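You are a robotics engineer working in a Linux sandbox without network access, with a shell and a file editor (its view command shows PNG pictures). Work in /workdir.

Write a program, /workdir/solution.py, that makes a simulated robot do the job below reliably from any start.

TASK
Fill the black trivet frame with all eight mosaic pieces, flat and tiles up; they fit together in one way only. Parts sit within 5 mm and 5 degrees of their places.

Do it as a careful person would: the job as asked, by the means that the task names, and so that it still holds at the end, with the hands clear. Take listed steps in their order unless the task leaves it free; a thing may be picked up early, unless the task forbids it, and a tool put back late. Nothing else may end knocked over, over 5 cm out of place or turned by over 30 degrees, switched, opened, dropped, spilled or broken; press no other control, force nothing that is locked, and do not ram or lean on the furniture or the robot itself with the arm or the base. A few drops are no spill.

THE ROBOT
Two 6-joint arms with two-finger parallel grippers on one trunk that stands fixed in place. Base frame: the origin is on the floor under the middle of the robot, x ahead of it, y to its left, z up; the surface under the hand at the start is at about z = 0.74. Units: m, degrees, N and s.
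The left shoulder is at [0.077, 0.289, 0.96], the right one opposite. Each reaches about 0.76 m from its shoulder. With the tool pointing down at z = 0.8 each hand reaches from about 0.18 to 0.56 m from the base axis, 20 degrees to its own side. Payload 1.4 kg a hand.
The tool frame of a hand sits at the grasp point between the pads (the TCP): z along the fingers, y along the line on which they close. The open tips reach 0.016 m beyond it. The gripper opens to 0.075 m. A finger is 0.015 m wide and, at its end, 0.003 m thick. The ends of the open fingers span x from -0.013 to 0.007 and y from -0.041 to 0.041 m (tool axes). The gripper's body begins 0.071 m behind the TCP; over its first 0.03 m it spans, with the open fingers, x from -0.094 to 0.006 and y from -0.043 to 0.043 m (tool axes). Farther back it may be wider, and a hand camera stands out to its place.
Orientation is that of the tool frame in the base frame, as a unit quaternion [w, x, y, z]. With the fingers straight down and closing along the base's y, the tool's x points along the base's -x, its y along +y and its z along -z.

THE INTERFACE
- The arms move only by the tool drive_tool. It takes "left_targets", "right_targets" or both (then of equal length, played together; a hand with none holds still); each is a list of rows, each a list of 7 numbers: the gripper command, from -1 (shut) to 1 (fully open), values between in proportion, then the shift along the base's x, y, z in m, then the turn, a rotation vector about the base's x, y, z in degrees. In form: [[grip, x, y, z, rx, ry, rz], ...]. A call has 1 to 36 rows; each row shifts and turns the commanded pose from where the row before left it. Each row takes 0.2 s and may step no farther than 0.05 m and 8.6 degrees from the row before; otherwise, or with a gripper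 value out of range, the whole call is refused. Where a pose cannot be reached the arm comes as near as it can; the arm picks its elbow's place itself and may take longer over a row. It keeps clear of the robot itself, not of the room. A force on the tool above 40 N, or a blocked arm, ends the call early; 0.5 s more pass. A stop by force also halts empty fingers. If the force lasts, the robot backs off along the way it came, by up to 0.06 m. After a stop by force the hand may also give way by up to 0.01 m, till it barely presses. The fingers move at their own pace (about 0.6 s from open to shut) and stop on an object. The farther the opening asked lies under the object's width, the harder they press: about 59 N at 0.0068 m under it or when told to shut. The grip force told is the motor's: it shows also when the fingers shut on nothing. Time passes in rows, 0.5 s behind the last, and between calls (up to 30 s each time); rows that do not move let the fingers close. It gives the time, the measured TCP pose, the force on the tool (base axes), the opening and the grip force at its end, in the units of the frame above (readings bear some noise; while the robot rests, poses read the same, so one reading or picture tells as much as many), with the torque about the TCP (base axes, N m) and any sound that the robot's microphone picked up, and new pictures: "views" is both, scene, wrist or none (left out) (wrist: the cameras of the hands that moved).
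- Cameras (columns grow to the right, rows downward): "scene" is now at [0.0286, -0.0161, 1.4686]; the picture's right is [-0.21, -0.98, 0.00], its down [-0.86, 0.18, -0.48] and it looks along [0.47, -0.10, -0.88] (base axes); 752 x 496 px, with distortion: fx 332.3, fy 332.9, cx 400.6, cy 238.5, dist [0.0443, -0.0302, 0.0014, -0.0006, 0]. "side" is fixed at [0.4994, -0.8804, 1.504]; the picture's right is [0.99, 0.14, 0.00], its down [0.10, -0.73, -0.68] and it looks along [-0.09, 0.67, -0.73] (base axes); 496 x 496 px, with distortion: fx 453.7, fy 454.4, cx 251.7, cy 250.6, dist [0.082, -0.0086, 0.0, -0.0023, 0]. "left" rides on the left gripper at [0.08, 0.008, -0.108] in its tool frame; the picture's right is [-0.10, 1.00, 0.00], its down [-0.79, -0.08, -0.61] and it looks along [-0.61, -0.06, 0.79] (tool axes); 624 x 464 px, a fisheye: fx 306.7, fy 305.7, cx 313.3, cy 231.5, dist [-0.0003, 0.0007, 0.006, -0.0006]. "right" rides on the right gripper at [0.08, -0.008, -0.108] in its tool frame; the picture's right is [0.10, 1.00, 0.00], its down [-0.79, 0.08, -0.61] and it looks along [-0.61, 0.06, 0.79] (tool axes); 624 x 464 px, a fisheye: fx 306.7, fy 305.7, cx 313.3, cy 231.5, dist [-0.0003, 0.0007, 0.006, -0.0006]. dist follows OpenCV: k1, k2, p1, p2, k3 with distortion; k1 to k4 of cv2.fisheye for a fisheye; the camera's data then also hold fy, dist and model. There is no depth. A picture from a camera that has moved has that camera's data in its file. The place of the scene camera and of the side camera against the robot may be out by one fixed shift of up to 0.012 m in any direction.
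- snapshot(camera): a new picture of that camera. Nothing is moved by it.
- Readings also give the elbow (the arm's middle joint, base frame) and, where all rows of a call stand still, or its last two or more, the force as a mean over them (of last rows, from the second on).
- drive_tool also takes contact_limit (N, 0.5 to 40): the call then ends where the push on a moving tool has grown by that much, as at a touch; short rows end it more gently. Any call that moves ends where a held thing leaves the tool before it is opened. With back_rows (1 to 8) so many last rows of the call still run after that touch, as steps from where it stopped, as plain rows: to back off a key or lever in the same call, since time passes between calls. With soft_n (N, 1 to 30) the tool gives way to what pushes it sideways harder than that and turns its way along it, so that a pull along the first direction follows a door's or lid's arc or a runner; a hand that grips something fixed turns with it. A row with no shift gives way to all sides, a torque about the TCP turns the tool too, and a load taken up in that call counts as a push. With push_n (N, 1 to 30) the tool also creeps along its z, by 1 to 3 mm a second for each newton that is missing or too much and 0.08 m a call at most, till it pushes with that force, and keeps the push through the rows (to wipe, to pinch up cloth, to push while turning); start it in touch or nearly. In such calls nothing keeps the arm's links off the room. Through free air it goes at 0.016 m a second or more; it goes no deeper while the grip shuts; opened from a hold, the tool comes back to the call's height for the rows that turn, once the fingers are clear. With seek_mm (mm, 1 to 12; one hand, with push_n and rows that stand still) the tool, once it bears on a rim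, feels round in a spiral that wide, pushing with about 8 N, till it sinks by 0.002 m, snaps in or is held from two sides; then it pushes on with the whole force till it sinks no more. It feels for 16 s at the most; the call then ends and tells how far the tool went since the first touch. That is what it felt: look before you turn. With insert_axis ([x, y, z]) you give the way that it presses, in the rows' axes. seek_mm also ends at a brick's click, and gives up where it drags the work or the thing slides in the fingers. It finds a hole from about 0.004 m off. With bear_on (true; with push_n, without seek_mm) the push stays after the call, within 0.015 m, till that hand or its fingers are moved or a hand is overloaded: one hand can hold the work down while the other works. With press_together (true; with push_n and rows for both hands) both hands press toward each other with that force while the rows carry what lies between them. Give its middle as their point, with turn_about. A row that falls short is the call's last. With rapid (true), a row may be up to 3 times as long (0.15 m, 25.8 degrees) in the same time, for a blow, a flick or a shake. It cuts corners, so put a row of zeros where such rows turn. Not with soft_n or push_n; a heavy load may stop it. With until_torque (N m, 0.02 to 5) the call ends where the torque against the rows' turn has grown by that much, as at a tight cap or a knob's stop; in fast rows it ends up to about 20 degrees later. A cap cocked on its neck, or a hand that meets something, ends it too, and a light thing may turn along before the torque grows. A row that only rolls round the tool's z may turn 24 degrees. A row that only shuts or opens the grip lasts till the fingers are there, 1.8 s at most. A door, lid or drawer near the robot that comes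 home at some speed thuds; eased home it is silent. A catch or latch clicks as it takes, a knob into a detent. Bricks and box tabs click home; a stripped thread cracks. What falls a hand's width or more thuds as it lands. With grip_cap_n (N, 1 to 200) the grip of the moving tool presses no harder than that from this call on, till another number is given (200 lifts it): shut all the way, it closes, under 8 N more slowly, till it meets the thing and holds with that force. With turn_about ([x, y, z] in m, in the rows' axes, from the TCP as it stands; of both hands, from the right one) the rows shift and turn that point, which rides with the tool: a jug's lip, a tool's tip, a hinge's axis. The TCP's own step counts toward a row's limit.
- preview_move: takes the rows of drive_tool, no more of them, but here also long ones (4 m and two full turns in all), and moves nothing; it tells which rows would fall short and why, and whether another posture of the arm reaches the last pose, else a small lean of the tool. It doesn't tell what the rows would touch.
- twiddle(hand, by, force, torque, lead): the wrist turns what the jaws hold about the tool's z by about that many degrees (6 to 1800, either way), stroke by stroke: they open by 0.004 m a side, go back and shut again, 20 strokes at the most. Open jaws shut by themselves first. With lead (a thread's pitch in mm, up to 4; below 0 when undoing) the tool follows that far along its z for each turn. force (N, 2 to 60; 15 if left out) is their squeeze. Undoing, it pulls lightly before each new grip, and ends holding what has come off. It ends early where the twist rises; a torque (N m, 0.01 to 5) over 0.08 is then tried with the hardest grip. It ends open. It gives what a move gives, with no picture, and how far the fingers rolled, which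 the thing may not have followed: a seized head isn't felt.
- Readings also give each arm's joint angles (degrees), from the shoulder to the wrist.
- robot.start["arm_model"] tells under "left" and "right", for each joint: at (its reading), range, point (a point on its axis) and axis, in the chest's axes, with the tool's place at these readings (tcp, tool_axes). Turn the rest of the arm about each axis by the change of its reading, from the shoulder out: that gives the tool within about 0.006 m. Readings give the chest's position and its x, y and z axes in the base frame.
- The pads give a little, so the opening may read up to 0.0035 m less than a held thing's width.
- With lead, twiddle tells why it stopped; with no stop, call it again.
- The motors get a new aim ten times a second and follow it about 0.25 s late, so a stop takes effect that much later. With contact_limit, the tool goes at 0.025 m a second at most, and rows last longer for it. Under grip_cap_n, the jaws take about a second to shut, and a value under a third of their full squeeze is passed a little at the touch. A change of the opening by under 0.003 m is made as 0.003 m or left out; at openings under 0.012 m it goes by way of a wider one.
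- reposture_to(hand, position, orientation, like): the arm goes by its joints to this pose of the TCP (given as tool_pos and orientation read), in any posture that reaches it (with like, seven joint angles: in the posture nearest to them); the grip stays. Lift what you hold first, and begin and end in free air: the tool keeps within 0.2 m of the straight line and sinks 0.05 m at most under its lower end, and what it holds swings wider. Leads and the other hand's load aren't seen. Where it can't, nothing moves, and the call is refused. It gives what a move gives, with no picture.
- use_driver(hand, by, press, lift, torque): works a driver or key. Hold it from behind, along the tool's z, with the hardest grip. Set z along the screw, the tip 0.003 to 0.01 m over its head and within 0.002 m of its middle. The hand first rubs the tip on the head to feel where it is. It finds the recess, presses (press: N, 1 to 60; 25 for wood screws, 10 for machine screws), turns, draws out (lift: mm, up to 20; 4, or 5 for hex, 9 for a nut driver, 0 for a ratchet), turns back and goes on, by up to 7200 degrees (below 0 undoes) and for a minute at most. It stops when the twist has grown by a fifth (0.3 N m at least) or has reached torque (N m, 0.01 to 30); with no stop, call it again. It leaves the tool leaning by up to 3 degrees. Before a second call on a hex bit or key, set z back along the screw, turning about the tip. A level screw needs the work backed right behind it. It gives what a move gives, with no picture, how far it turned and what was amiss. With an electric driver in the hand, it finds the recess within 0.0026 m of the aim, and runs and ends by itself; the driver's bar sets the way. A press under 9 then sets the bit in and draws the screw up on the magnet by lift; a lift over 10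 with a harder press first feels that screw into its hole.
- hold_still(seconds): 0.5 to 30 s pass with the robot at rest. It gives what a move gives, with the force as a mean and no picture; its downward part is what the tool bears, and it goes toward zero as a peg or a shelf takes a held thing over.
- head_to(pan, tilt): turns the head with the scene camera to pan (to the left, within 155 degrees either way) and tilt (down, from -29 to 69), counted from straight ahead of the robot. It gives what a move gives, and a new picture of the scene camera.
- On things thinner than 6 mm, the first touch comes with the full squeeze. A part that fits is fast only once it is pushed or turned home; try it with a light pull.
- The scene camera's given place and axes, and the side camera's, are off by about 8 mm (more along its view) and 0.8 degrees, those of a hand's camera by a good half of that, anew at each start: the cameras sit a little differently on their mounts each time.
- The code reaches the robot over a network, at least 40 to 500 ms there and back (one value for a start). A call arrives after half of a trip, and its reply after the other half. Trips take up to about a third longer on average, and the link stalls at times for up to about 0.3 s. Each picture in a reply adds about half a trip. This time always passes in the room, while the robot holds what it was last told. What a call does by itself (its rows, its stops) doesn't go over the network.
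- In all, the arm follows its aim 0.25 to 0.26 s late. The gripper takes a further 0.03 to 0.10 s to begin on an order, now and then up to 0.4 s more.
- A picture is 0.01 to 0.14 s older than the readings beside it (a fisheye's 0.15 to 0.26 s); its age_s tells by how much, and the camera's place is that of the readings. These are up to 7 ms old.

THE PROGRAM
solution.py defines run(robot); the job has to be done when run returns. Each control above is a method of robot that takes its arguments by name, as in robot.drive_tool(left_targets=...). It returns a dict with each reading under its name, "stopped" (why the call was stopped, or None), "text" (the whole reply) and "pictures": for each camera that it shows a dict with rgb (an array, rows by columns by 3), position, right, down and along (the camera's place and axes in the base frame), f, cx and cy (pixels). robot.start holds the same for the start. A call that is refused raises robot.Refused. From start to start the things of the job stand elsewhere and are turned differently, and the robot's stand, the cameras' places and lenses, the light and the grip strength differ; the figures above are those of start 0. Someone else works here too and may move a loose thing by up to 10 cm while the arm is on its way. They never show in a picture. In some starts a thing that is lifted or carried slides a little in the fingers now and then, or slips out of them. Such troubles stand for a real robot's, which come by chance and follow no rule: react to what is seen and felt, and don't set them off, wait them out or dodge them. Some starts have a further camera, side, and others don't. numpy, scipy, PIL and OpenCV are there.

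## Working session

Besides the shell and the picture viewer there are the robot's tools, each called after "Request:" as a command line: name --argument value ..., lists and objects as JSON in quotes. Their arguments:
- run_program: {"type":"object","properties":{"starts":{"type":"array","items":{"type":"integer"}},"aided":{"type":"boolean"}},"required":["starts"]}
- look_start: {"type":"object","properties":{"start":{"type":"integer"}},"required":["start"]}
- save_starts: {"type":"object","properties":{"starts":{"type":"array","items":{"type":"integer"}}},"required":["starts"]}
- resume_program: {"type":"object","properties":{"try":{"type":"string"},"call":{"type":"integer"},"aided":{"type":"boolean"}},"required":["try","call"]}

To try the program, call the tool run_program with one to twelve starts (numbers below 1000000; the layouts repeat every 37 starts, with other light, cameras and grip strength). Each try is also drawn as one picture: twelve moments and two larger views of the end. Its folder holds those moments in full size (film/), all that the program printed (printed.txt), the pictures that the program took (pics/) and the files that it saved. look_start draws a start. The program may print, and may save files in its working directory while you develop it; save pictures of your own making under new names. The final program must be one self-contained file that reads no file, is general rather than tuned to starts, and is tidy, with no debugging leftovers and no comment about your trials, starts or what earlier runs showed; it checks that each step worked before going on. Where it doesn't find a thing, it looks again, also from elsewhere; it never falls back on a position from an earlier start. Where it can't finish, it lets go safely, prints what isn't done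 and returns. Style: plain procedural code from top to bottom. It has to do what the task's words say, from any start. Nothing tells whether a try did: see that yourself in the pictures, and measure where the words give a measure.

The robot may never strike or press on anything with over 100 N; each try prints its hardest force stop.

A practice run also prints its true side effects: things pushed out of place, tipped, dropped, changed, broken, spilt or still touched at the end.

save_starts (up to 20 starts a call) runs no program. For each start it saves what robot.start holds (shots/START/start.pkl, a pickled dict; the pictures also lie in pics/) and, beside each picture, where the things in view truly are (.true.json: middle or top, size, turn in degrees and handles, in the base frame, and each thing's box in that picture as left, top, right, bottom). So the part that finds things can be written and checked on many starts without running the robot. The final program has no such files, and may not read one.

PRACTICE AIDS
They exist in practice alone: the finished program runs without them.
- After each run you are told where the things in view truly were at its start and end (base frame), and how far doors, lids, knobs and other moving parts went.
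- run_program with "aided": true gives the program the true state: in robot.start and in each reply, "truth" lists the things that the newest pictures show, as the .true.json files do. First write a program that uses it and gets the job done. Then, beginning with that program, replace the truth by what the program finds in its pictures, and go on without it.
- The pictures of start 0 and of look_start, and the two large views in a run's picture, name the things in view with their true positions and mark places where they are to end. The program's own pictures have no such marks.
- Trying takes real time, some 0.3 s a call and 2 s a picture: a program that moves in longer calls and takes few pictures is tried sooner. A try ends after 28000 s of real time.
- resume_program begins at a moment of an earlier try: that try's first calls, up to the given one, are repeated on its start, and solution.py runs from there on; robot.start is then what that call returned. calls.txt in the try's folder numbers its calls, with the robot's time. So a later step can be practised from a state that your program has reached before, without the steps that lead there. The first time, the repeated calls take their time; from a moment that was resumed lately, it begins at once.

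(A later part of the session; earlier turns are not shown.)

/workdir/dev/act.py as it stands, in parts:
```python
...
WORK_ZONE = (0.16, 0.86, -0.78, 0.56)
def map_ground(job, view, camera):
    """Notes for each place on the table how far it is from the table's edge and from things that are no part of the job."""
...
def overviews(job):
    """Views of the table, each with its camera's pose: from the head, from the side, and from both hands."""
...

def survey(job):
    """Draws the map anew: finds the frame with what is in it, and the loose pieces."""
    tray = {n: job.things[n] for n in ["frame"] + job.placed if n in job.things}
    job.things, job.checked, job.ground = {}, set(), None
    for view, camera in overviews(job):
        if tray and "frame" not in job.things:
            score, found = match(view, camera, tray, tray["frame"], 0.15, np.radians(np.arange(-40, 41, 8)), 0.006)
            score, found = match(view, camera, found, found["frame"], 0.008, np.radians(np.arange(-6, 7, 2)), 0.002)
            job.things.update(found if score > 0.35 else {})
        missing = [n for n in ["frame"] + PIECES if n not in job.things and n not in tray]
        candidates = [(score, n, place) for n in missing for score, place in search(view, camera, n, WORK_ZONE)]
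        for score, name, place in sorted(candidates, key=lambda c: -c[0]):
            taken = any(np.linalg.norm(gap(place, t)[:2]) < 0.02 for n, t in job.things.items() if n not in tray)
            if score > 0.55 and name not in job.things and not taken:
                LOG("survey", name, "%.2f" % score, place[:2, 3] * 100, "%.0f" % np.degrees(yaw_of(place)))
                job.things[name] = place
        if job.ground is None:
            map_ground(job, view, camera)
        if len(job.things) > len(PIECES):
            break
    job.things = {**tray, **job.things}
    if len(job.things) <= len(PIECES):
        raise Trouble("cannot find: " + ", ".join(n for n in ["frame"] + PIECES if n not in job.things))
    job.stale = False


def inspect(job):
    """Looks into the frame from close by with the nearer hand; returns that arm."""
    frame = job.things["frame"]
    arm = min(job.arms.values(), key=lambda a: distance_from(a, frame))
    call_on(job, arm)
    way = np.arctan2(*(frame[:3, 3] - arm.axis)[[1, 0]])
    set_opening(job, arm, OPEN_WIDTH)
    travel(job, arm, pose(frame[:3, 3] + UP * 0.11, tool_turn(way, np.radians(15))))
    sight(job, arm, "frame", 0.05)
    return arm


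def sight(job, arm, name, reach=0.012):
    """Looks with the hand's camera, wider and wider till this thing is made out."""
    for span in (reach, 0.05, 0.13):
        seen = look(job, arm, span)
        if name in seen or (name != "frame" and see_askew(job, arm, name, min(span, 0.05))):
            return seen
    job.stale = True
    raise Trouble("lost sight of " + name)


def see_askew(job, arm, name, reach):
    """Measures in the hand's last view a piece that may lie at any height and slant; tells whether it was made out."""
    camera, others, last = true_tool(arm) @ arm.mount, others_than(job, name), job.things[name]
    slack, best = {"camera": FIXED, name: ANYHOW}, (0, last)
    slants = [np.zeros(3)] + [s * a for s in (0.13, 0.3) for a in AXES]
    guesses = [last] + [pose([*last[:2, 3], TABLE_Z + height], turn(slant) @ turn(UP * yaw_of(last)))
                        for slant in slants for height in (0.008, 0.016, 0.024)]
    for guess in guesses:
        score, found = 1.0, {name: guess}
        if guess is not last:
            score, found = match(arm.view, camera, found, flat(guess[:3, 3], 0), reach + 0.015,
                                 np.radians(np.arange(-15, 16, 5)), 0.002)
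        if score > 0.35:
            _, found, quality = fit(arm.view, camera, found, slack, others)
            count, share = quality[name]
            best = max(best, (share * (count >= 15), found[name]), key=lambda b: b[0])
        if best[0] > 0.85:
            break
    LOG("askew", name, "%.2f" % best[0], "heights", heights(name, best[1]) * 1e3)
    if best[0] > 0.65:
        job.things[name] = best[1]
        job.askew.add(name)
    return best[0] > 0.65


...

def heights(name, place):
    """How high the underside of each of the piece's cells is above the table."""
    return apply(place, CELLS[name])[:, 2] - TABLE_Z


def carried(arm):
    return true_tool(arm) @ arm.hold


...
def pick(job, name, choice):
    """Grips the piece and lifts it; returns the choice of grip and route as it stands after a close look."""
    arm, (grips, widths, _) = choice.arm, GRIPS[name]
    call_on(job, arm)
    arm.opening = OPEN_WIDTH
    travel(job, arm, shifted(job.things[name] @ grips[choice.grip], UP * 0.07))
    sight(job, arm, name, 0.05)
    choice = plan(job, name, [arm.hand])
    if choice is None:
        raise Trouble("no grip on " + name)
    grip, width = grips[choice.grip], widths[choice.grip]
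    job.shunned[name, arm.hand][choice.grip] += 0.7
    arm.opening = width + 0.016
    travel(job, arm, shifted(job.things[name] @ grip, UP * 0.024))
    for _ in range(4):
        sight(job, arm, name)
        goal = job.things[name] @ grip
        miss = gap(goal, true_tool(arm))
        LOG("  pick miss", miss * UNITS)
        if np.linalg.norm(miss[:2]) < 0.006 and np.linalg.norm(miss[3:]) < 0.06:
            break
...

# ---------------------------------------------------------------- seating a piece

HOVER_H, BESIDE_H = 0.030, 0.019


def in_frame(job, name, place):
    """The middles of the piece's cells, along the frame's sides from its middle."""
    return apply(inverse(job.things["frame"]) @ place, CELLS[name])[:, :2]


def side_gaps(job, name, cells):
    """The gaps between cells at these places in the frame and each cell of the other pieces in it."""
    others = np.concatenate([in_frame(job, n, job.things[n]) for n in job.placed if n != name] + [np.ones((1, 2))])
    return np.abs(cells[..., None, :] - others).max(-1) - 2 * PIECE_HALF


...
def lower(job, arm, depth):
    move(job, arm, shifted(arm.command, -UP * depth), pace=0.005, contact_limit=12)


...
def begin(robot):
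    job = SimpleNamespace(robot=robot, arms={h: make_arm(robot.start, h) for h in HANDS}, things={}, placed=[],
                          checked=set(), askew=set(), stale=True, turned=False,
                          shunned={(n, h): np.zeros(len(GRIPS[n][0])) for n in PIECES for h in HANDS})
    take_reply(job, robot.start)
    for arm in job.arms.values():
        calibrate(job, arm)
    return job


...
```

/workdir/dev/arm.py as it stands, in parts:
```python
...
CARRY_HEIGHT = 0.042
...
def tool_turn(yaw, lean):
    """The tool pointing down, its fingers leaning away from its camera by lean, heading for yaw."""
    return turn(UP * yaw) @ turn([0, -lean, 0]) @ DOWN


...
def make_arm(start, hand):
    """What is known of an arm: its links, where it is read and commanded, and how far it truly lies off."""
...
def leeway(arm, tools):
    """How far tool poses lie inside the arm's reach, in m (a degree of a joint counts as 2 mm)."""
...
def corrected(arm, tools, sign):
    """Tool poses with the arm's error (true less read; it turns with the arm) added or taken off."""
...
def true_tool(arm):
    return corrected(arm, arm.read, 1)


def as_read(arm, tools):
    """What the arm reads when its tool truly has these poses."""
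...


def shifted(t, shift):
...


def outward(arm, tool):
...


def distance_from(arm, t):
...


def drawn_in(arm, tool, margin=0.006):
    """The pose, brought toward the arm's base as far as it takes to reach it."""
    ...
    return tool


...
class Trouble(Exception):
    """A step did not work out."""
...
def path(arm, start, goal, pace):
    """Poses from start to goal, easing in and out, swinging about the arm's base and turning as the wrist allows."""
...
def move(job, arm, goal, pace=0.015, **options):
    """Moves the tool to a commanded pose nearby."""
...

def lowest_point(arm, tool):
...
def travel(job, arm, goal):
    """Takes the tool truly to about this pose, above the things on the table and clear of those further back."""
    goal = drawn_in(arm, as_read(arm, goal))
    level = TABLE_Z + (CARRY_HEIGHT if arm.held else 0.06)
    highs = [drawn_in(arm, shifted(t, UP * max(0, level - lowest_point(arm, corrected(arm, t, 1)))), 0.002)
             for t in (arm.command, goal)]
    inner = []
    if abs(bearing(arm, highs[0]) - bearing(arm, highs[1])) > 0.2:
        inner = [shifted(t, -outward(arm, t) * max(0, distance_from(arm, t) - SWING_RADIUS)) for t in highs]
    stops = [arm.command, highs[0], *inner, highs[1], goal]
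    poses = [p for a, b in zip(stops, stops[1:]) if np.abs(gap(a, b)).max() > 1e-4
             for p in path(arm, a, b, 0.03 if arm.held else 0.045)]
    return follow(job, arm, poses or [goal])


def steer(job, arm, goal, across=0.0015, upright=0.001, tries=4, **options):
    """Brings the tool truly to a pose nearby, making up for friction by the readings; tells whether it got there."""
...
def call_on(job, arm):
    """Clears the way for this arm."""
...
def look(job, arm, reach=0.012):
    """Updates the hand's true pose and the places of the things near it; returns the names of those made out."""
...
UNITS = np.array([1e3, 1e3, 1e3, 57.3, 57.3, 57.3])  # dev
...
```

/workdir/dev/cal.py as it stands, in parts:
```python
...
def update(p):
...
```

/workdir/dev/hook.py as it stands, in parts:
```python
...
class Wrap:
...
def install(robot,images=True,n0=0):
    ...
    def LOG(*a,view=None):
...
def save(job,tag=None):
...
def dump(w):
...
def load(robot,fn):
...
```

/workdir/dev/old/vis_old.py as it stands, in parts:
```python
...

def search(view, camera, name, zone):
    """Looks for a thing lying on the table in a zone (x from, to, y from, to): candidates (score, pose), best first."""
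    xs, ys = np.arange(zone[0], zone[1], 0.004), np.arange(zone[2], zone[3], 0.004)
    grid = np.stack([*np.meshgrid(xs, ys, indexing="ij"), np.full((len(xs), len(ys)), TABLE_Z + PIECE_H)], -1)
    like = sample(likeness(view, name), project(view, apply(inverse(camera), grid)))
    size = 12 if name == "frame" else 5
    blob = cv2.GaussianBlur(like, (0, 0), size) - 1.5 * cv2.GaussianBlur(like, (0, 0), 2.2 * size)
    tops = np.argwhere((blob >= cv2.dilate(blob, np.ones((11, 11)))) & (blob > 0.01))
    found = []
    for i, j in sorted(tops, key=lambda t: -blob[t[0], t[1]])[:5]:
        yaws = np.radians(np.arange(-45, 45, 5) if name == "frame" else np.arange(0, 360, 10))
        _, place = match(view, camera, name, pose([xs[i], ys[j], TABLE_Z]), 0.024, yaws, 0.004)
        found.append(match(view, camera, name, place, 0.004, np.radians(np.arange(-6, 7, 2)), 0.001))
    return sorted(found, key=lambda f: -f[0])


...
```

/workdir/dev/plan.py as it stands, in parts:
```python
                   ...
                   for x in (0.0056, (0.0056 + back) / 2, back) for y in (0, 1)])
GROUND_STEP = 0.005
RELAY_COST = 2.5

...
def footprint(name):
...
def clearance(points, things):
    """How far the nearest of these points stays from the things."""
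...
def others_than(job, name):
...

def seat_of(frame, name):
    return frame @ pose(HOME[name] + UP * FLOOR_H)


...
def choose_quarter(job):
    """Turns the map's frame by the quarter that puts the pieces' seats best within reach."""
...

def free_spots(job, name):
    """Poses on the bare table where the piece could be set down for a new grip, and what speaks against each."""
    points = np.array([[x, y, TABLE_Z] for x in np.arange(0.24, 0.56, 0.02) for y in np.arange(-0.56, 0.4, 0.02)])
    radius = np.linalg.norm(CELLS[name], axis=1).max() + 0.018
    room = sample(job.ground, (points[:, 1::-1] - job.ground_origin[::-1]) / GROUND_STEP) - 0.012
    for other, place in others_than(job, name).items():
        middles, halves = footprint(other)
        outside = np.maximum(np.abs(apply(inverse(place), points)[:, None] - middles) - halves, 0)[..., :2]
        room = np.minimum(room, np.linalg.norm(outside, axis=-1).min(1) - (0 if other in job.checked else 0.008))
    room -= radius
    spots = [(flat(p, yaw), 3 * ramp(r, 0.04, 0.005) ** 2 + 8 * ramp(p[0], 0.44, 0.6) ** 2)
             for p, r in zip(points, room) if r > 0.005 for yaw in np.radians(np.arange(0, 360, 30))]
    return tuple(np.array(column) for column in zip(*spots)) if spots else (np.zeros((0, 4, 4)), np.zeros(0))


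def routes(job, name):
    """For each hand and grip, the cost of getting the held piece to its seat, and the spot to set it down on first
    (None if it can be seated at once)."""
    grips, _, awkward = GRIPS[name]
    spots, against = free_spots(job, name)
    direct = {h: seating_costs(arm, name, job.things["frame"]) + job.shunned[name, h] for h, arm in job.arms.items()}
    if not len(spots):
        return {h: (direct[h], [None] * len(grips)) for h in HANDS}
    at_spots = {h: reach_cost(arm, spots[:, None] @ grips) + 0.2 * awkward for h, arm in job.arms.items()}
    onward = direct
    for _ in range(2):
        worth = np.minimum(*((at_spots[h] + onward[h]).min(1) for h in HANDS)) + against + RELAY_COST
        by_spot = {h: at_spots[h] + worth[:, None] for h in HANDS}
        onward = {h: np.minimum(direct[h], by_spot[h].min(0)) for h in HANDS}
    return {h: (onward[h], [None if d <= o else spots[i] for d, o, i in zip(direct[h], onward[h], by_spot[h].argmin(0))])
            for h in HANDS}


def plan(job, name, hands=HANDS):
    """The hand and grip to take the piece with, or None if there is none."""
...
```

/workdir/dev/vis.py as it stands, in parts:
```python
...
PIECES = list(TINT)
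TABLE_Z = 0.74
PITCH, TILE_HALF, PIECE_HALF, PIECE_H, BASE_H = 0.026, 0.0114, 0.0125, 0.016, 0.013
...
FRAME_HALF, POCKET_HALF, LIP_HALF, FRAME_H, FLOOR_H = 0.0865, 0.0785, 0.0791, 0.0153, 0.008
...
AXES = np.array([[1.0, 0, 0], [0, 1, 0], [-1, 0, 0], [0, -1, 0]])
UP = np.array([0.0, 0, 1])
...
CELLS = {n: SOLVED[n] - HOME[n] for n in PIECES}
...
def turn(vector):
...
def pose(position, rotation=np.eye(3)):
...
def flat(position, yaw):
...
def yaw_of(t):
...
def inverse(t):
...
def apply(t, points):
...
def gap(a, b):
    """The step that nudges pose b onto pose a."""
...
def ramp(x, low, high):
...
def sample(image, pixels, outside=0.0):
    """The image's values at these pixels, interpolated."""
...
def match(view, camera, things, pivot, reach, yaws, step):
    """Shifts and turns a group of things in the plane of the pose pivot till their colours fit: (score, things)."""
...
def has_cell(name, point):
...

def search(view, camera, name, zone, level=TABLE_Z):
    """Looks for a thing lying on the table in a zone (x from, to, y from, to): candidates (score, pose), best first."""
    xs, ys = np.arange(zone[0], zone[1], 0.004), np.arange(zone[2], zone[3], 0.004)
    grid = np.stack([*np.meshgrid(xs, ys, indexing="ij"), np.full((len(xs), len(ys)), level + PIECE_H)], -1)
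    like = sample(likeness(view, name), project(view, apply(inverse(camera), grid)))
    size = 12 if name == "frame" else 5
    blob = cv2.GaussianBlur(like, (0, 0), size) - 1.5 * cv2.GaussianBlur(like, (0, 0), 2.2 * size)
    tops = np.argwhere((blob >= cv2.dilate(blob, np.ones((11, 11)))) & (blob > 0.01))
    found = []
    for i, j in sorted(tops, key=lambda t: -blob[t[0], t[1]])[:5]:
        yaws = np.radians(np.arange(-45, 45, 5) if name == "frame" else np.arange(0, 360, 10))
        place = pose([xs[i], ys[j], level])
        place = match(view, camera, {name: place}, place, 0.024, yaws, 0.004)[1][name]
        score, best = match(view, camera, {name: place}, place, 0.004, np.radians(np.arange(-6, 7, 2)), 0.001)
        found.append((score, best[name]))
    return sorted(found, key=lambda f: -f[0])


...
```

```bash
cd /workdir/dev; python - <<'E'
def rep(a,b):
    global s
    assert s.count(a)==1,(s.count(a),a)
    s=s.replace(a,b)
s=open('plan.py').read()
i=s.index('def free_spots'); j=s.index('def routes')
s=s[:i]+'''def bare_ground(job, points):
    """How far each point lies from the table's edge and from things that are no part of the job."""
    return sample(job.ground, (points[..., 1::-1] - job.ground_origin[::-1]) / GROUND_STEP)


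def room_at(job, name, points):
    """How much of the table is free for this piece around each point."""
    room = bare_ground(job, points) - 0.012
    for other, place in others_than(job, name).items():
        middles, halves = footprint(other)
        outside = np.maximum(np.abs(apply(inverse(place), points)[..., None, :] - middles) - halves, 0)[..., :2]
        room = np.minimum(room, np.linalg.norm(outside, axis=-1).min(-1) - (0 if other in job.checked else 0.008))
    return room


def free_spots(job, name):
    """Poses on the bare table where the piece could be set down for a new grip, and what speaks against each."""
    points = np.array([[x, y, TABLE_Z] for x in np.arange(0.24, 0.56, 0.02) for y in np.arange(-0.56, 0.4, 0.02)])
    room = room_at(job, name, points) - np.linalg.norm(CELLS[name], axis=1).max() - 0.018
    spots = [(flat(p, yaw), 3 * ramp(r, 0.04, 0.005) ** 2 + 8 * ramp(p[0], 0.44, 0.6) ** 2)
             for p, r in zip(points, room) if r > 0.005 for yaw in np.radians(np.arange(0, 360, 30))]
    return tuple(np.array(column) for column in zip(*spots)) if spots else (np.zeros((0, 4, 4)), np.zeros(0))


'''+s[j:]
s+='''

def pressing_turn(job, arm, point):
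    """The tool's turn for pressing its shut fingertips on a point, as upright as reach allows; None if out of reach."""
    way, options = np.arctan2(*(point - arm.axis)[[1, 0]]), []
    for roll, lean in itertools.product((0, -45, 45, -90, 90), range(5, 56, 5)):
        rotation = turn(UP * way) @ turn([0, -np.radians(lean), 0]) @ tool_turn(np.radians(roll), 0)
        tool = pose(point - rotation @ SHUT_TIP, rotation)
        hull, margin = apply(tool, HAND_HULL), leeway(arm, as_read(arm, shifted(tool, UP * 0.02)))
        if margin > 0.004 and hull[:, 2].min() > TABLE_Z + 0.034:
            options.append((lean / 20 + abs(roll) / 60 + 2 * ramp(margin, 0.025, 0.004)
                            + 3 * ramp(bare_ground(job, hull), 0.02, 0).mean(), rotation))
    return min(options, key=lambda option: option[0])[1] if options else None


def drag_shift(job, arm, name):
    """The shift along the table that brings a piece to a clear place within easy reach."""
    cells = apply(job.things[name], CELLS[name])
    shifts = np.array([[length * np.cos(way), length * np.sin(way), 0] for length in np.arange(0.03, 0.17, 0.02)
                       for way in np.radians(np.arange(0, 360, 15))])
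    rooms = room_at(job, name, cells + shifts[:, None, None] * np.linspace(0.2, 1, 5)[:, None, None]).min(-1)
    distances = np.linalg.norm((cells.mean(0) + shifts - arm.axis)[:, :2], axis=1)
    costs = (6 * ramp(rooms, 0.025, -0.005).mean(1) + 2 * ramp(rooms[:, -1], 0.05, 0.015)
             + 8 * ramp(distances, 0.48, 0.76) + 8 * ramp(distances, 0.32, 0.2) + 5 * np.linalg.norm(shifts, axis=1))
    return shifts[costs.argmin()]
'''
rep('GROUND_STEP = 0.005\n','''SHUT_TIP = np.array([0.002, 0.0, 0.017])
HAND_HULL = np.array([[x, y, -0.071] for x in (-0.094, 0.006) for y in (-0.043, 0.043)]
                     + [[x, y, z] for x, z in ((0.094, -0.094), (0.11, -0.118)) for y in (-0.028, 0.028)])
GROUND_STEP = 0.005
''')
open('plan.py','w').write(s)

s=open('act.py').read()
i=s.index('def survey'); j=s.index('def inspect')
s=s[:i]+'''def survey(job):
    """Draws the map anew: finds the frame with what is in it, and the loose pieces."""
    tray = {n: job.things[n] for n in ["frame"] + job.placed if n in job.things}
    scores = {n: 0.5 for n in ["frame"] + PIECES if n not in job.placed}
    sure = 0.74 + 0.03 * job.losses
    job.things, job.checked, job.ground = dict(tray), set(), None
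    for view, camera in overviews(job):
        for name in [n for n in scores if scores[n] < sure]:
            if name in tray:
                found = match(view, camera, tray, tray[name], 0.15, np.radians(np.arange(-40, 41, 8)), 0.006)[1]
                score, found = match(view, camera, found, found[name], 0.008, np.radians(np.arange(-6, 7, 2)), 0.002)
                score += 0.15
            else:
                score, found = search(view, camera, name, WORK_ZONE)
            if score > scores[name]:
                LOG("survey", name, "%.2f" % score, found[name][:2, 3] * 100, "%.0f" % np.degrees(yaw_of(found[name])))
                scores[name] = score
                job.things.update(found)
        if job.ground is None:
            map_ground(job, view, camera)
        if min(scores.values()) >= sure:
            break
    if "frame" not in job.things:
        raise Trouble("the frame is nowhere to be seen")
    job.askew = {n for n in scores if n in PIECES and n in job.things and over_frame(job, n)}
    job.stale = False


def in_frame(job, name, place):
    """The middles of the piece's cells, along the frame's sides from its middle."""
    return apply(inverse(job.things["frame"]) @ place, CELLS[name])[:, :2]


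def over_frame(job, name):
    return np.abs(in_frame(job, name, job.things[name])).max(1).min() < FRAME_HALF


def heights(name, place):
    """How high the underside of each of the piece's cells is above the table."""
    return apply(place, CELLS[name])[:, 2] - TABLE_Z


'''+s[j:]
i=s.index('def sight'); j=s.index('def see_askew')
s=s[:i]+'''def sight(job, arm, name, reach=0.012):
    """Looks with the hand's camera, wider and wider till this thing is made out."""
    if name in look(job, arm, reach):
        return
    if name == "frame":
        if any(name in look(job, arm, span) for span in (0.05, 0.13)):
            return
    else:
        x, y = job.things[name][:2, 3]
        score, found = search(arm.view, true_tool(arm) @ arm.mount, name, (x - 0.16, x + 0.16, y - 0.16, y + 0.16))
        if name in job.askew and see_askew(job, arm, name, reach):
            return
        job.things.update(found if score > 0.45 else {})
        if name in look(job, arm) or see_askew(job, arm, name, 0.015):
            return
    job.stale = True
    job.losses += 1
    raise Trouble("lost sight of " + name)


'''+s[j:]
rep('''def heights(name, place):
    """How high the underside of each of the piece's cells is above the table."""
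    return apply(place, CELLS[name])[:, 2] - TABLE_Z


def carried''','def carried')
rep('''def in_frame(job, name, place):
    """The middles of the piece's cells, along the frame's sides from its middle."""
    return apply(inverse(job.things["frame"]) @ place, CELLS[name])[:, :2]


def side_gaps''','def side_gaps')
rep('''# ---------------------------------------------------------------- seating a piece
''','''# ---------------------------------------------------------------- sliding a piece under the fingertips

def top_of(job, name, cell):
    return apply(job.things[name], CELLS[name][cell] + UP * PIECE_H)


def press_on(job, arm, name, cell):
    """Sets the shut fingertips on one tile of a piece and bears on it lightly."""
    call_on(job, arm)
    for height, reach in ((0.06, 0.05), (0.025, 0.012)):
        rotation = pressing_turn(job, arm, top_of(job, name, cell))
        if rotation is None:
            raise Trouble(name + " is out of reach")
        arm.opening = 0
        travel(job, arm, pose(top_of(job, name, cell) + UP * height - rotation @ SHUT_TIP, rotation))
        sight(job, arm, name, reach)
    goal = pose(top_of(job, name, cell) - rotation @ SHUT_TIP, rotation)
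    if not steer(job, arm, shifted(goal, UP * 0.008), across=0.003, upright=0.002, contact_limit=14):
        raise Trouble("the fingertips do not get to " + name)
    LOG("  press", gap(true_tool(arm), goal) * UNITS, job.reply[arm.hand + "_ft_force"])
    lower(job, arm, 0.008 + PRESS_DEPTH)
    LOG("  pressed", gap(true_tool(arm), goal) * UNITS, job.reply[arm.hand + "_ft_force"])


def drag(job, name):
    """Slides a piece that cannot be gripped where it lies to a better place."""
    arm, cell = min(itertools.product(job.arms.values(), range(len(CELLS[name]))),
                    key=lambda choice: distance_from(choice[0], pose(top_of(job, name, choice[1]))))
    press_on(job, arm, name, cell)
    shift = drag_shift(job, arm, name)
    move(job, arm, shifted(arm.command, shift), pace=0.012)
    LOG("  dragged", shift * 1e3, arm.read[2, 3], job.reply[arm.hand + "_ft_force"])
    move(job, arm, drawn_in(arm, shifted(arm.command, UP * 0.05), 0.002))
    job.things[name] = shifted(job.things[name], shift)
    sight(job, arm, name, 0.05)


# ---------------------------------------------------------------- seating a piece
''')
rep('HOVER_H, BESIDE_H = 0.030, 0.019','HOVER_H, BESIDE_H = 0.030, 0.019\nPRESS_DEPTH = 0.004')
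rep('stale=True, turned=False,','stale=True, turned=False, losses=0,')
rep('''    if choice is None:
        raise Trouble("no grip on " + name)
    choice = pick(job, name, choice)
''','''    if choice is None:
        drag(job, name)
        return
    choice = pick(job, name, choice)
''')
open('act.py','w').write(s)

s=open('vis.py').read()
rep('''    """Looks for a thing lying on the table in a zone (x from, to, y from, to): candidates (score, pose), best first."""''','''    """Looks for a thing lying on the table in a zone (x from, to, y from, to): (score, {name: pose})."""''')
rep("def search(view, camera, name, zone, level=TABLE_Z):","def search(view, camera, name, zone):")
rep("level + PIECE_H)], -1)","TABLE_Z + PIECE_H)], -1)")
rep("    found = []\n","    found = [(0.0, {})]\n")
rep("pose([xs[i], ys[j], level])","pose([xs[i], ys[j], TABLE_Z])")
rep('''        score, best = match(view, camera, {name: place}, place, 0.004, np.radians(np.arange(-6, 7, 2)), 0.001)
        found.append((score, best[name]))
    return sorted(found, key=lambda f: -f[0])''','''        found.append(match(view, camera, {name: place}, place, 0.004, np.radians(np.arange(-6, 7, 2)), 0.001))
    return max(found, key=lambda f: f[0])''')
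open('vis.py','w').write(s)
E
cat > ../solution.py <<'E'
import sys; sys.path.insert(0,'/workdir/dev')
import hook, traceback, act
from act import *
def run(robot):
    sys.stdout=open("out.txt","w",buffering=1); robot=hook.install(robot)
    job=begin(robot)
    try:
        survey(job)
        name=max(PIECES,key=lambda n:min(distance_from(a,job.things[n]) for a in job.arms.values()))
        hook.save(job)
        print(name,job.things[name][:2,3]*100)
        drag(job,name)
        print(name,job.things[name][:2,3]*100)
        hook.save(job)
    except Exception: traceback.print_exc(file=sys.stdout)
    hook.dump(robot)
E
```

```text
(no output)
```

Request:
run_program --starts '[28,32]' --aided true

```text
start 28: the program ran to its end; ended at 40 s after 17 calls; force stops 0; side effects: none; picture: runs/014_start28/film.png
truly, at the start (base frame, m): trivet frame middle [0.417, -0.308, 0.747], turned -82.0 degrees; mosaic piece middle [0.57, -0.411, 0.748], turned -90.0 degrees; mosaic piece middle [0.686, 0.049, 0.748], turned -121.0 degrees; mosaic piece middle [0.475, -0.646, 0.748], turned 178.0 degrees; mosaic piece middle [0.381, -0.116, 0.748], turned 145.0 degrees; mosaic piece middle [0.572, -0.283, 0.748], turned -17.0 degrees; mosaic piece middle [0.464, 0.165, 0.748], turned 140.0 degrees; mosaic piece middle [0.752, -0.545, 0.748], turned -147.0 degrees; mosaic piece middle [0.519, -0.071, 0.748], turned -15.0 degrees
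truly, at the end (base frame, m): trivet frame middle [0.417, -0.308, 0.747], turned -82.0 degrees; mosaic piece middle [0.57, -0.411, 0.748], turned -90.0 degrees; mosaic piece middle [0.686, 0.049, 0.748], turned -121.0 degrees; mosaic piece middle [0.475, -0.646, 0.748], turned 178.0 degrees; mosaic piece middle [0.381, -0.116, 0.748], turned 145.0 degrees; mosaic piece middle [0.572, -0.283, 0.748], turned -17.0 degrees; mosaic piece middle [0.464, 0.165, 0.748], turned 140.0 degrees; mosaic piece middle [0.75, -0.545, 0.748], turned -146.0 degrees; mosaic piece middle [0.519, -0.071, 0.748], turned -15.0 degrees; leaflet middle [0.771, -0.24, 0.873], turned 90.0 degrees; label feeder middle [0.969, -0.53, 0.777], turned 90.0 degrees
truly, parts that move: gift carton left top flap turns from 90 (shut) to 0 (open) degrees: 0 at the start, 0 to 0 on the way, 0 at the end; gift carton front top flap turns from 90 (shut) to 0 (open) degrees: 0 at the start, 0 to 0 on the way, 0 at the end; gift carton left wall turns from 90 (shut) to 0 (open) degrees: 2 at the start, 2 to 2 on the way, 2 at the end

start 32: the program ran to its end; ended at 34 s after 15 calls; force stops 0; side effects: none; picture: runs/014_start32/film.png
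truly, at the start (base frame, m): trivet frame middle [0.58, -0.132, 0.747], turned 1.0 degrees; mosaic piece middle [0.44, -0.294, 0.748], turned -116.0 degrees; mosaic piece middle [0.561, 0.281, 0.748], turned 122.0 degrees; mosaic piece middle [0.448, -0.498, 0.748], turned -56.0 degrees; mosaic piece middle [0.504, 0.034, 0.748], turned -162.0 degrees; mosaic piece middle [0.744, -0.437, 0.748], turned 168.0 degrees; mosaic piece middle [0.432, 0.176, 0.748], turned 21.0 degrees; mosaic piece middle [0.64, -0.292, 0.748], turned 68.0 degrees; mosaic piece middle [0.414, -0.146, 0.748], turned -49.0 degrees
truly, at the end (base frame, m): trivet frame middle [0.58, -0.132, 0.747], turned 1.0 degrees; mosaic piece middle [0.44, -0.294, 0.748], turned -116.0 degrees; mosaic piece middle [0.561, 0.281, 0.748], turned 122.0 degrees; mosaic piece middle [0.448, -0.498, 0.748], turned -56.0 degrees; mosaic piece middle [0.504, 0.034, 0.748], turned -162.0 degrees; mosaic piece middle [0.744, -0.437, 0.748], turned 166.0 degrees; mosaic piece middle [0.432, 0.176, 0.748], turned 21.0 degrees; mosaic piece middle [0.64, -0.292, 0.748], turned 68.0 degrees; mosaic piece middle [0.414, -0.146, 0.748], turned -49.0 degrees; leaflet middle [0.821, -0.14, 0.873], turned 90.0 degrees
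truly, parts that move: gift carton left top flap turns from 90 (shut) to 0 (open) degrees: 0 at the start, 0 to 0 on the way, 0 at the end; gift carton front top flap turns from 90 (shut) to 0 (open) degrees: 0 at the start, 0 to 0 on the way, 0 at the end
```

```bash
cd /workdir; cat runs/014_start28/out.txt runs/014_start32/out.txt | grep -v survey | cut -c1-220; ls runs/014_start28/dbg runs/014_start32/dbg
```

```text
[1] mount left [-3.9  2.6  2.  -0.   0.1 -0.1] 0.91
[2] mount right [-3.6  5.5  0.8 -0.2  0.1 -0. ] 0.91
--- saved at call 7 clock 9.5 placed 0
orange [ 72.7 -51.6]
[9] look orange 60/0.98
[11] look orange 56/0.94
[12]   press [-0.5  0.5  7.9 -0.5  0.3 -0.3] [-6.2, 2.7, 2.3]
[13]   pressed [ 0.9 -0.9 -0.3 -0.3 -0.4  0.1] [-6.1, 2.2, 2.5]
[14]   dragged [-170.    0.    0.] 0.7648 [2.8, -1.2, -3.0]
[16] look 
[17] look orange 60/0.98
orange [ 75.  -53.9]
--- saved at call 17 clock 38.6 placed 0
[1] mount left [ 0.3 -0.1 -0.3 -0.3  0.2  0.4] 0.81
[2] mount right [-0.2 -1.3 -4.4  0.   0.1  0.1] 0.87
--- saved at call 5 clock 8.6 placed 0
grey [ 73.2 -41.9]
[7] look grey 60/0.93
[9] look grey 60/0.98
[10]   press [-1.1 -0.4  8.5  0.1  0.3  0.2] [-5.4, 2.1, 2.7]
   !call 11 drive_tool stopped in row 5 (right hand): the force on the tool changed by as much as was asked; the commanded pose now l []
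[11]   pressed [ 1.  -0.5  1.3 -0.2 -0.4  0.2] [-0.8, 1.1, 1.7]
[12]   dragged [-170.    0.    0.] 0.7642 [3.2, -0.8, -3.8]
[14] look blue 34/0.95
[15] look blue 38/0.94 grey 60/0.91
grey [ 74.1 -42.9]
--- saved at call 15 clock 33.3 placed 0
runs/014_start28/dbg:
0009.jpg
0011.jpg
0016.jpg
0017.jpg

runs/014_start32/dbg:
0007.jpg
0009.jpg
0014.jpg
0015.jpg
```

View /workdir/runs/014_start28/film.png

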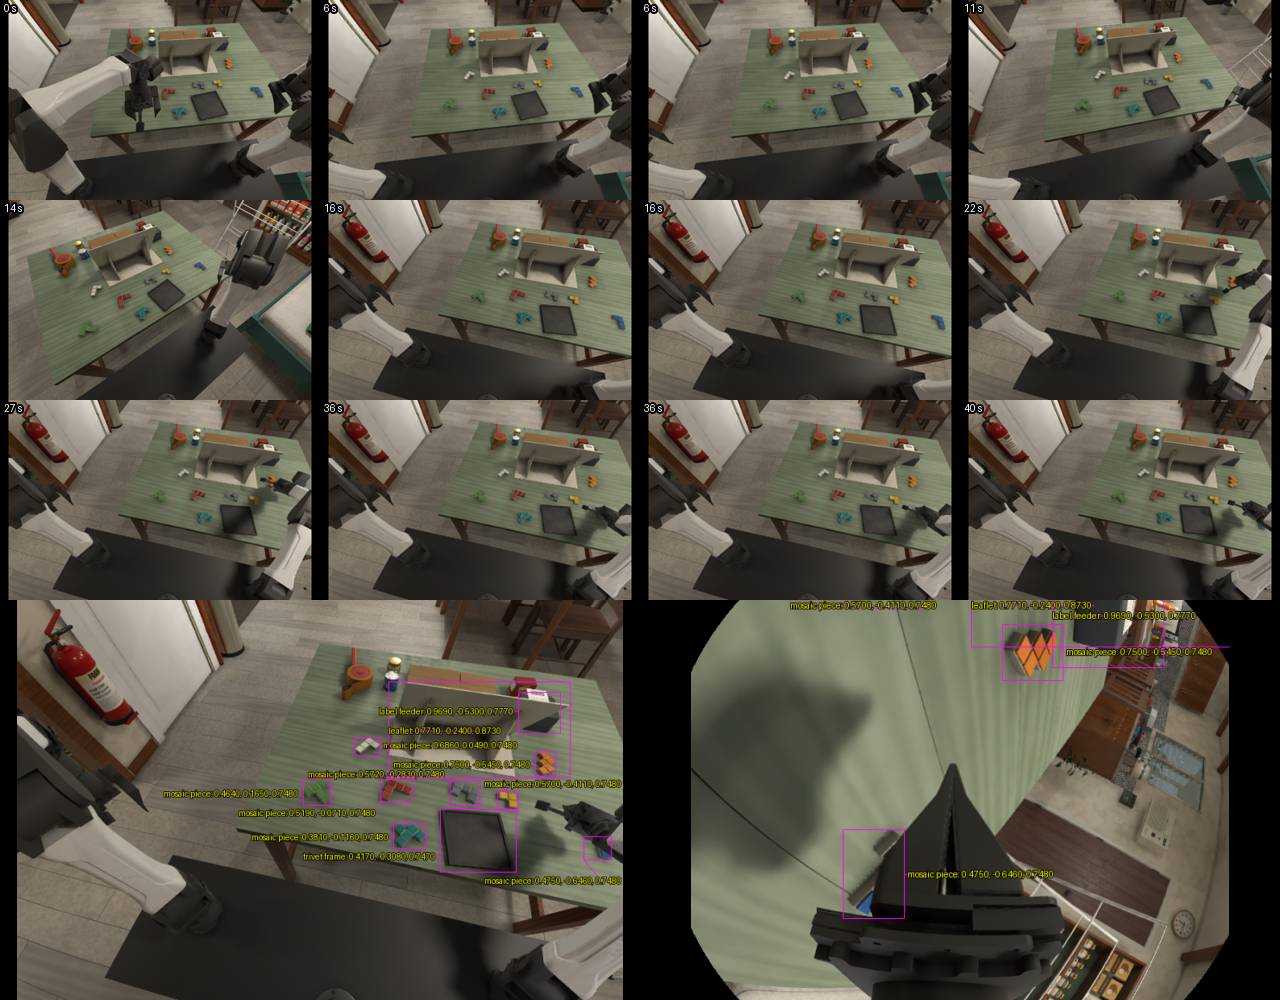

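```bash
cd /workdir; cat runs/014_start28/calls.txt | cut -c1-110 | head -20; cat > solution.py <<'E'
import sys; sys.path.insert(0,'/workdir/dev')
import hook, traceback, act
from act import *
def run(robot):
    sys.stdout=open("out.txt","w",buffering=1); robot=hook.install(robot,n0=7)
    job=hook.load(robot,'/workdir/runs/014_start28/state_7.pkl')
    try:
        name='orange'
        for depth in (0.008,0.012,0.016):
            act.PRESS_DEPTH=depth
            arm=job.arms['right']
            cell=min(range(5),key=lambda c:distance_from(arm,pose(top_of(job,name,c))))
            press_on(job,arm,name,cell); p0=job.things[name][:2,3].copy(); z0=arm.read[2,3]
            for k in range(3):
                move(job,arm,shifted(arm.command,-0.01*outward(arm,arm.command)),pace=.012)
                print(gap(arm.read,arm.command)*UNITS,(arm.read[2,3]-z0)*1e3,job.reply['right_ft_force'])
            move(job, arm, drawn_in(arm, shifted(arm.command, UP * 0.05), 0.002))
            sight(job,arm,name,.05)
            print(depth,'moved',(job.things[name][:2,3]-p0)*1e3)
    except Exception: traceback.print_exc(file=sys.stdout)
    hook.dump(robot)
E
```

```text
1 0.2 s snapshot
2 0.7 s snapshot
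3 6.2 s drive_tool
4 9.5 s drive_tool
5 10.8 s head_to
6 13.9 s head_to
7 16.2 s head_to
8 21.5 s drive_tool
9 21.8 s snapshot
10 27.2 s drive_tool
11 27.4 s snapshot
12 29.4 s drive_tool
13 31.1 s drive_tool
14 36.5 s drive_tool
15 38.6 s drive_tool
16 38.8 s snapshot
17 39.4 s snapshot
```

Request:
resume_program --try "runs/014_start28" --call 7 --aided true

```text
start 28: the program ran to its end; ended at 67 s after 33 calls; force stops 0; side effects: none; picture: runs/015_start28/film.png
truly, at the start (base frame, m): trivet frame middle [0.417, -0.308, 0.747], turned -82.0 degrees; mosaic piece middle [0.57, -0.411, 0.748], turned -90.0 degrees; mosaic piece middle [0.686, 0.049, 0.748], turned -121.0 degrees; mosaic piece middle [0.475, -0.646, 0.748], turned 178.0 degrees; mosaic piece middle [0.381, -0.116, 0.748], turned 145.0 degrees; mosaic piece middle [0.572, -0.283, 0.748], turned -17.0 degrees; mosaic piece middle [0.464, 0.165, 0.748], turned 140.0 degrees; mosaic piece middle [0.752, -0.545, 0.748], turned -147.0 degrees; mosaic piece middle [0.519, -0.071, 0.748], turned -15.0 degrees
truly, at the end (base frame, m): trivet frame middle [0.417, -0.308, 0.747], turned -82.0 degrees; mosaic piece middle [0.57, -0.411, 0.748], turned -90.0 degrees; mosaic piece middle [0.686, 0.049, 0.748], turned -121.0 degrees; mosaic piece middle [0.475, -0.646, 0.748], turned 178.0 degrees; mosaic piece middle [0.381, -0.116, 0.748], turned 145.0 degrees; mosaic piece middle [0.572, -0.283, 0.748], turned -17.0 degrees; mosaic piece middle [0.464, 0.165, 0.748], turned 140.0 degrees; mosaic piece middle [0.748, -0.543, 0.748], turned -147.0 degrees; mosaic piece middle [0.519, -0.071, 0.748], turned -15.0 degrees; label feeder middle [0.969, -0.53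, 0.777], turned 90.0 degrees; leaflet middle [0.771, -0.24, 0.873], turned 90.0 degrees; gift carton left top flap middle [0.995, -0.35, 0.748], turned to 0.0 degrees (shut 90.0, open 0.0); gift carton front top flap middle [0.991, -0.315, 0.742], turned to 0.0 degrees (shut 90.0, open 0.0); coffee gift box middle [1.11, -0.505, 0.775], turned 94.0 degrees; gift carton left wall middle [1.08, -0.35, 0.748], turned to 2.0 degrees (shut 90.0, open 0.0)
truly, parts that move: gift carton left top flap turns from 90 (shut) to 0 (open) degrees: 0 at the start, 0 to 0 on the way, 0 at the end; gift carton front top flap turns from 90 (shut) to 0 (open) degrees: 0 at the start, 0 to 0 on the way, 0 at the end; gift carton left wall turns from 90 (shut) to 0 (open) degrees: 2 at the start, 2 to 2 on the way, 2 at the end
```

```bash
cd /workdir; cat runs/015_start28/out.txt | cut -c1-200
```

```text
[9] look orange 60/0.90
[11] look orange 56/0.96
[12]   press [-0.8  0.2  7.6 -0.1  0.4  0.1] [-10.0, 4.8, 2.9]
[13]   pressed [ 3.1 -0.9 -0.6 -0.4 -0.9  0.2] [-6.7, 3.3, 4.8]
[ 6.  -2.1  7.8 -0.8 -2.1  0. ] 0.40000000000006697 [6.9, -2.9, -0.1]
[ 6.3 -1.   7.4 -0.7 -1.9  0.1] 0.0 [6.4, -2.3, -0.8]
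[-0.   0.8 -4.1  0.4  0.3 -0. ] -11.499999999999954 [6.5, -3.3, -4.0]
[18] look orange 58/0.94
0.008 moved [-1.2 -0.5]
[20] look orange 60/0.95
[22] look orange 56/0.97
[23]   press [-1.   1.3  8.   0.1  0.2  0.1] [-5.6, 2.6, 2.2]
[24]   pressed [ 4.5 -1.9 -1.5 -0.5 -1.8  0.2] [-1.0, 0.9, 4.9]
[ 6.9 -2.6 11.4 -0.8 -2.6  0. ] 0.9000000000000119 [6.8, -2.8, 0.3]
[ 7.6 -1.4 10.5 -0.9 -3.   0. ] 0.0 [3.2, -0.6, -0.3]
[-1.   2.  -1.7  0.3 -0.3  0. ] -12.199999999999989 [5.9, -2.9, -3.2]
[29] look orange 59/0.95
0.012 moved [0.2 0.6]
[31] look orange 60/0.95
[33] look orange 56/0.96
[34]   press [-1.5  1.4  9.2  0.2  0.1 -0.2] [-7.0, 3.5, 2.8]
[35]   pressed [ 7.  -1.3 -2.7 -0.7 -2.6  0.1] [-6.5, 3.6, 4.9]
[ 8.3 -3.2 14.3 -1.2 -3.5 -0.1] 1.0000000000000009 [6.9, -2.7, -0.4]
[ 7.5 -2.2 13.9 -1.  -3.4 -0.1] 0.5999999999999339 [6.7, -2.3, -0.3]
[ 2.4 -0.2  3.9  0.  -1.  -0.1] -9.400000000000075 [1.8, -1.2, -0.6]
[40] look orange 58/0.94
0.016 moved [-4.3  2.6]
```

```bash
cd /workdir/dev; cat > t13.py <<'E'
from act import *
import cam as C
st=C.load(28); arm=make_arm(st,'right')
for roll in (0,45,70,90,105):
    row=[]
    for lean in range(20,71,5):
        R=turn([0,-np.radians(lean),0])@tool_turn(np.radians(roll),0)
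        r=.4
        while r<.9 and leeway(arm,pose(arm.axis+[r+.002,0,TABLE_Z+.012]-R@SHUT_TIP,R))>.004: r+=.002
        T=pose(arm.axis+[r,0,TABLE_Z+.012]-R@SHUT_TIP,R)
        row.append('%d:%.3f/%2.0f'%(lean,r,(apply(T,HAND_HULL)[:,2].min()-TABLE_Z)*1e3))
    print(roll,*row)
E
python t13.py; python mont.py /tmp/m.png 2 0.8 ../runs/015_start28/dbg/0011.jpg ../runs/014_start32/dbg/0009.jpg
```

```text
0 20:0.574/85 25:0.596/74 30:0.618/62 35:0.640/50 40:0.662/38 45:0.680/25 50:0.698/13 55:0.716/ 0 60:0.730/-14 65:0.742/-29 70:0.400/-43
45 20:0.586/83 25:0.608/77 30:0.630/66 35:0.650/54 40:0.670/42 45:0.690/30 50:0.706/18 55:0.722/ 6 60:0.734/-6 65:0.744/-18 70:0.400/-32
70 20:0.602/80 25:0.622/74 30:0.644/67 35:0.664/60 40:0.682/53 45:0.700/45 50:0.716/37 55:0.730/28 60:0.740/17 65:0.400/ 7 70:0.400/-4
90 20:0.616/80 25:0.638/74 30:0.658/67 35:0.676/59 40:0.694/52 45:0.710/44 50:0.724/36 55:0.736/27 60:0.746/19 65:0.400/10 70:0.400/ 2
105 20:0.628/72 25:0.648/64 30:0.668/55 35:0.686/46 40:0.704/37 45:0.718/27 50:0.732/18 55:0.742/ 8 60:0.400/-1 65:0.400/-11 70:0.400/-20
```

View /tmp/m.png

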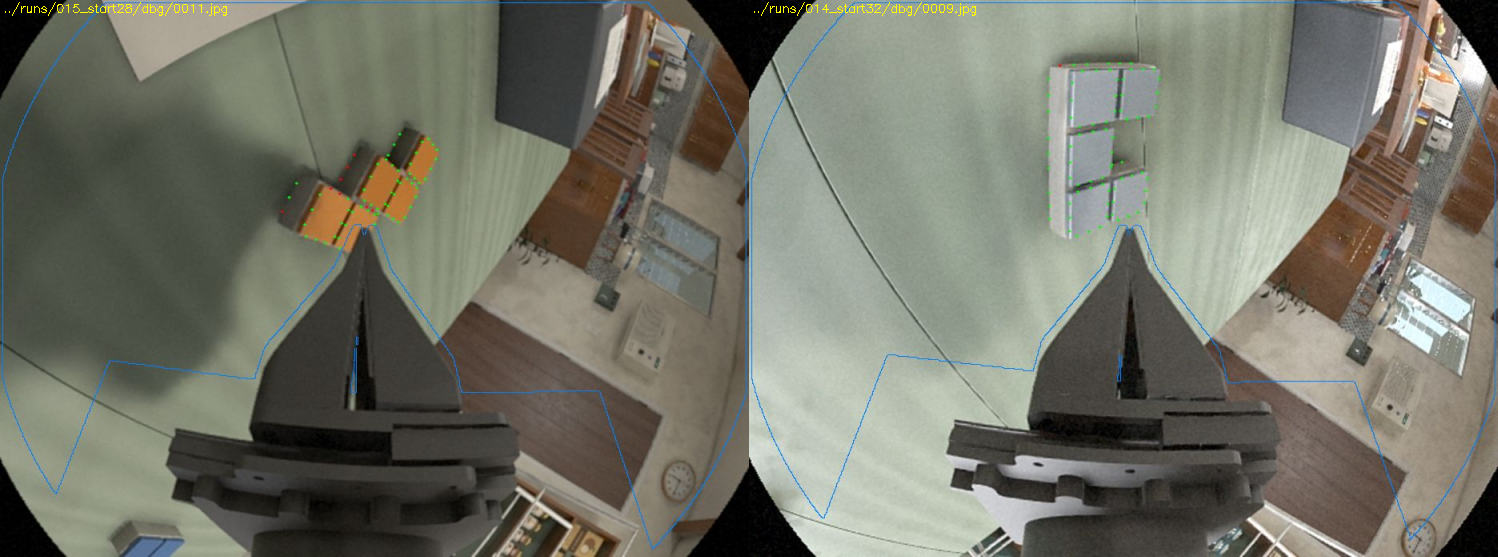

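```bash
cd /workdir/dev; python - <<'E'
def rep(a,b):
    global s
    assert s.count(a)==1,(s.count(a),a)
    s=s.replace(a,b)
s=open('plan.py').read()
i=s.index('def pressing_turn'); j=s.index('def drag_shift')
s=s[:i]+'''def pushing_pose(job, arm, name, way):
    """The tool's pose with its shut fingertips beside the piece, ready to push it this way; None if there is none."""
    place, options = job.things[name], []
    lowest = TABLE_Z + (FLOOR_H + PIECE_H + 0.001 if over_frame(job, name) else 0.007)
    faces = [(apply(place, cell + PIECE_HALF * a + PIECE_H * UP), place[:3, :3] @ a * [1, 1, 0])
             for cell in CELLS[name] for a in AXES if not has_cell(name, cell + PITCH * a)]
    out = np.arctan2(*(place[:3, 3] - arm.axis)[[1, 0]])
    for (edge, normal), roll, lean in itertools.product(faces, (0, -45, 45, -90, 90), range(5, 58, 4)):
        depth = min(0.007, edge[2] - lowest)
        if normal @ way > -0.45 or depth < 0.002:
            continue
        rotation = turn(UP * out) @ turn([0, -np.radians(lean), 0]) @ tool_turn(np.radians(roll), 0)
        fingers = SHUT_FINGERS @ rotation.T
        fingers, tip = fingers - fingers[fingers[:, 2].argmin()], fingers[fingers[:, 2].argmin()]
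        sunk = fingers[fingers[:, 2] < depth]
        middle, bulge = (sunk.min(0) + sunk.max(0)) / 2 * [1, 1, 0], -(sunk @ normal).min()
        point = edge - middle + (middle @ normal + bulge + 0.003) * normal - depth * UP
        tool = pose(point - tip, rotation)
        hull, margin = apply(tool, HAND_HULL), leeway(arm, as_read(arm, tool))
        if margin > 0.003 and hull[:, 2].min() > TABLE_Z + 0.022 and clearance(fingers + point, job.things) > 0:
            lever = abs(np.cross(apply(place, CELLS[name]).mean(0) - edge, way)[2])
            options.append((lever / 0.015 + 3 * (1 + normal @ way) + (bulge + 0.007 - depth) / 0.004 + (lean / 35) ** 2
                            + abs(roll) / 150 + ramp(margin, 0.02, 0.003)
                            + 3 * ramp(bare_ground(job, hull), 0.02, 0).mean(), tool))
    return min(options, key=lambda option: option[0])[1] if options else None


'''+s[j:]
rep('SHUT_TIP = np.array([0.002, 0.0, 0.017])\n','''SHUT_FINGERS = np.array([[x, y * (0.0026 + 0.19 * up), 0.016 - up] for up in np.arange(0, 0.025, 0.002)
                         for x in (0.0056, -0.0034 - 0.92 * up) for y in (-1, 1)])
''')
rep('def seat_of(','''def in_frame(job, name, place):
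    """The middles of the piece's cells, along the frame's sides from its middle."""
    return apply(inverse(job.things["frame"]) @ place, CELLS[name])[:, :2]


def over_frame(job, name):
    return np.abs(in_frame(job, name, job.things[name])).max(1).min() < FRAME_HALF


def heights(name, place):
    """How high the underside of each of the piece's cells is above the table."""
    return apply(place, CELLS[name])[:, 2] - TABLE_Z


def seat_of(''')
open('plan.py','w').write(s)

s=open('act.py').read()
i=s.index('def in_frame'); j=s.index('def inspect')
s=s[:i]+s[j:]
i=s.index('# ---------------------------------------------------------------- sliding'); j=s.index('# ---------------------------------------------------------------- seating')
s=s[:i]+'''# ---------------------------------------------------------------- pushing a piece

def nearest_arm(job, name):
    return min(job.arms.values(), key=lambda arm: distance_from(arm, job.things[name]))


def push(job, name, shift_of):
    """Pushes a piece from the side with the shut fingertips, by the shift that shift_of gives for it as last seen."""
    arm = nearest_arm(job, name)
    call_on(job, arm)
    for height, reach in ((0.06, 0.05), (0.028, 0.012), (None, None)):
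        shift = shift_of(job, arm, name)
        way = shift / np.linalg.norm(shift)
        tool = pushing_pose(job, arm, name, way)
        if tool is None:
            raise Trouble("the fingertips cannot get at " + name)
        if height:
            arm.opening = 0
            travel(job, arm, shifted(tool, UP * height))
            sight(job, arm, name, reach)
    travel(job, arm, shifted(tool, UP * 0.014))
    steer(job, arm, tool, across=0.002, upright=0.0012, contact_limit=14)
    LOG("  push", name, "at", gap(true_tool(arm), tool) * UNITS, "by", shift * 1e3, "tool z", tool[:3, 2] * 100)
    move(job, arm, shifted(arm.command, shift + 0.005 * way), pace=0.006, contact_limit=25)
    LOG("  pushed", gap(true_tool(arm), tool) * UNITS)
    move(job, arm, drawn_in(arm, shifted(arm.command, UP * 0.045 - 0.003 * way), 0.002))
    job.things[name] = shifted(job.things[name], 0.7 * shift)
    return arm


def drag(job, name):
    """Slides a piece that cannot be gripped where it lies to a better place."""
    sight(job, push(job, name, drag_shift), name, 0.05)


'''+s[j:]
rep('\nPRESS_DEPTH = 0.004','')
rep('''    arm = min(job.arms.values(), key=lambda a: distance_from(a, frame))
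    call_on''','''    arm = nearest_arm(job, "frame")
    call_on''')
open('act.py','w').write(s)

s=open('arm.py').read()
rep('''    level = TABLE_Z + (CARRY_HEIGHT if arm.held else 0.06)
''','''    hop = np.linalg.norm(gap(goal, arm.command)[:2]) < 0.02 and np.linalg.norm(gap(goal, arm.command)[3:]) < 0.15
    level = TABLE_Z + (0 if hop else CARRY_HEIGHT if arm.held else 0.06)
''')
rep('''    highs = [drawn_in(arm, shifted(t, UP * max(0, level - lowest_point(arm, corrected(arm, t, 1)))), 0.002)
             for t in (arm.command, goal)]
''','''    highs = [drawn_in(arm, shifted(t, UP * max(0, level - lowest_point(arm, corrected(arm, t, 1)))), 0.002)
             for t in (arm.command, goal)]
''')
open('arm.py','w').write(s)
s=open('plan.py').read()
rep('np.arange(0.03, 0.17, 0.02)','np.arange(0.03, 0.11, 0.02)')
open('plan.py','w').write(s)
E
cat > ../solution.py <<'E'
import sys; sys.path.insert(0,'/workdir/dev')
import hook, traceback, act
from act import *
def run(robot):
    sys.stdout=open("out.txt","w",buffering=1); robot=hook.install(robot)
    job=begin(robot)
    try:
        survey(job); choose_quarter(job)
        for name in sorted(PIECES,key=lambda n:-distance_from(nearest_arm(job,n),job.things[n]))[:2]:
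            for k in range(4):
                print(name,job.things[name][:2,3]*100,np.degrees(yaw_of(job.things[name])),distance_from(nearest_arm(job,name),job.things[name]))
                if plan(job,name): break
                drag(job,name)
    except Exception: traceback.print_exc(file=sys.stdout)
    hook.dump(robot)
E
```

```text
(no output)
```

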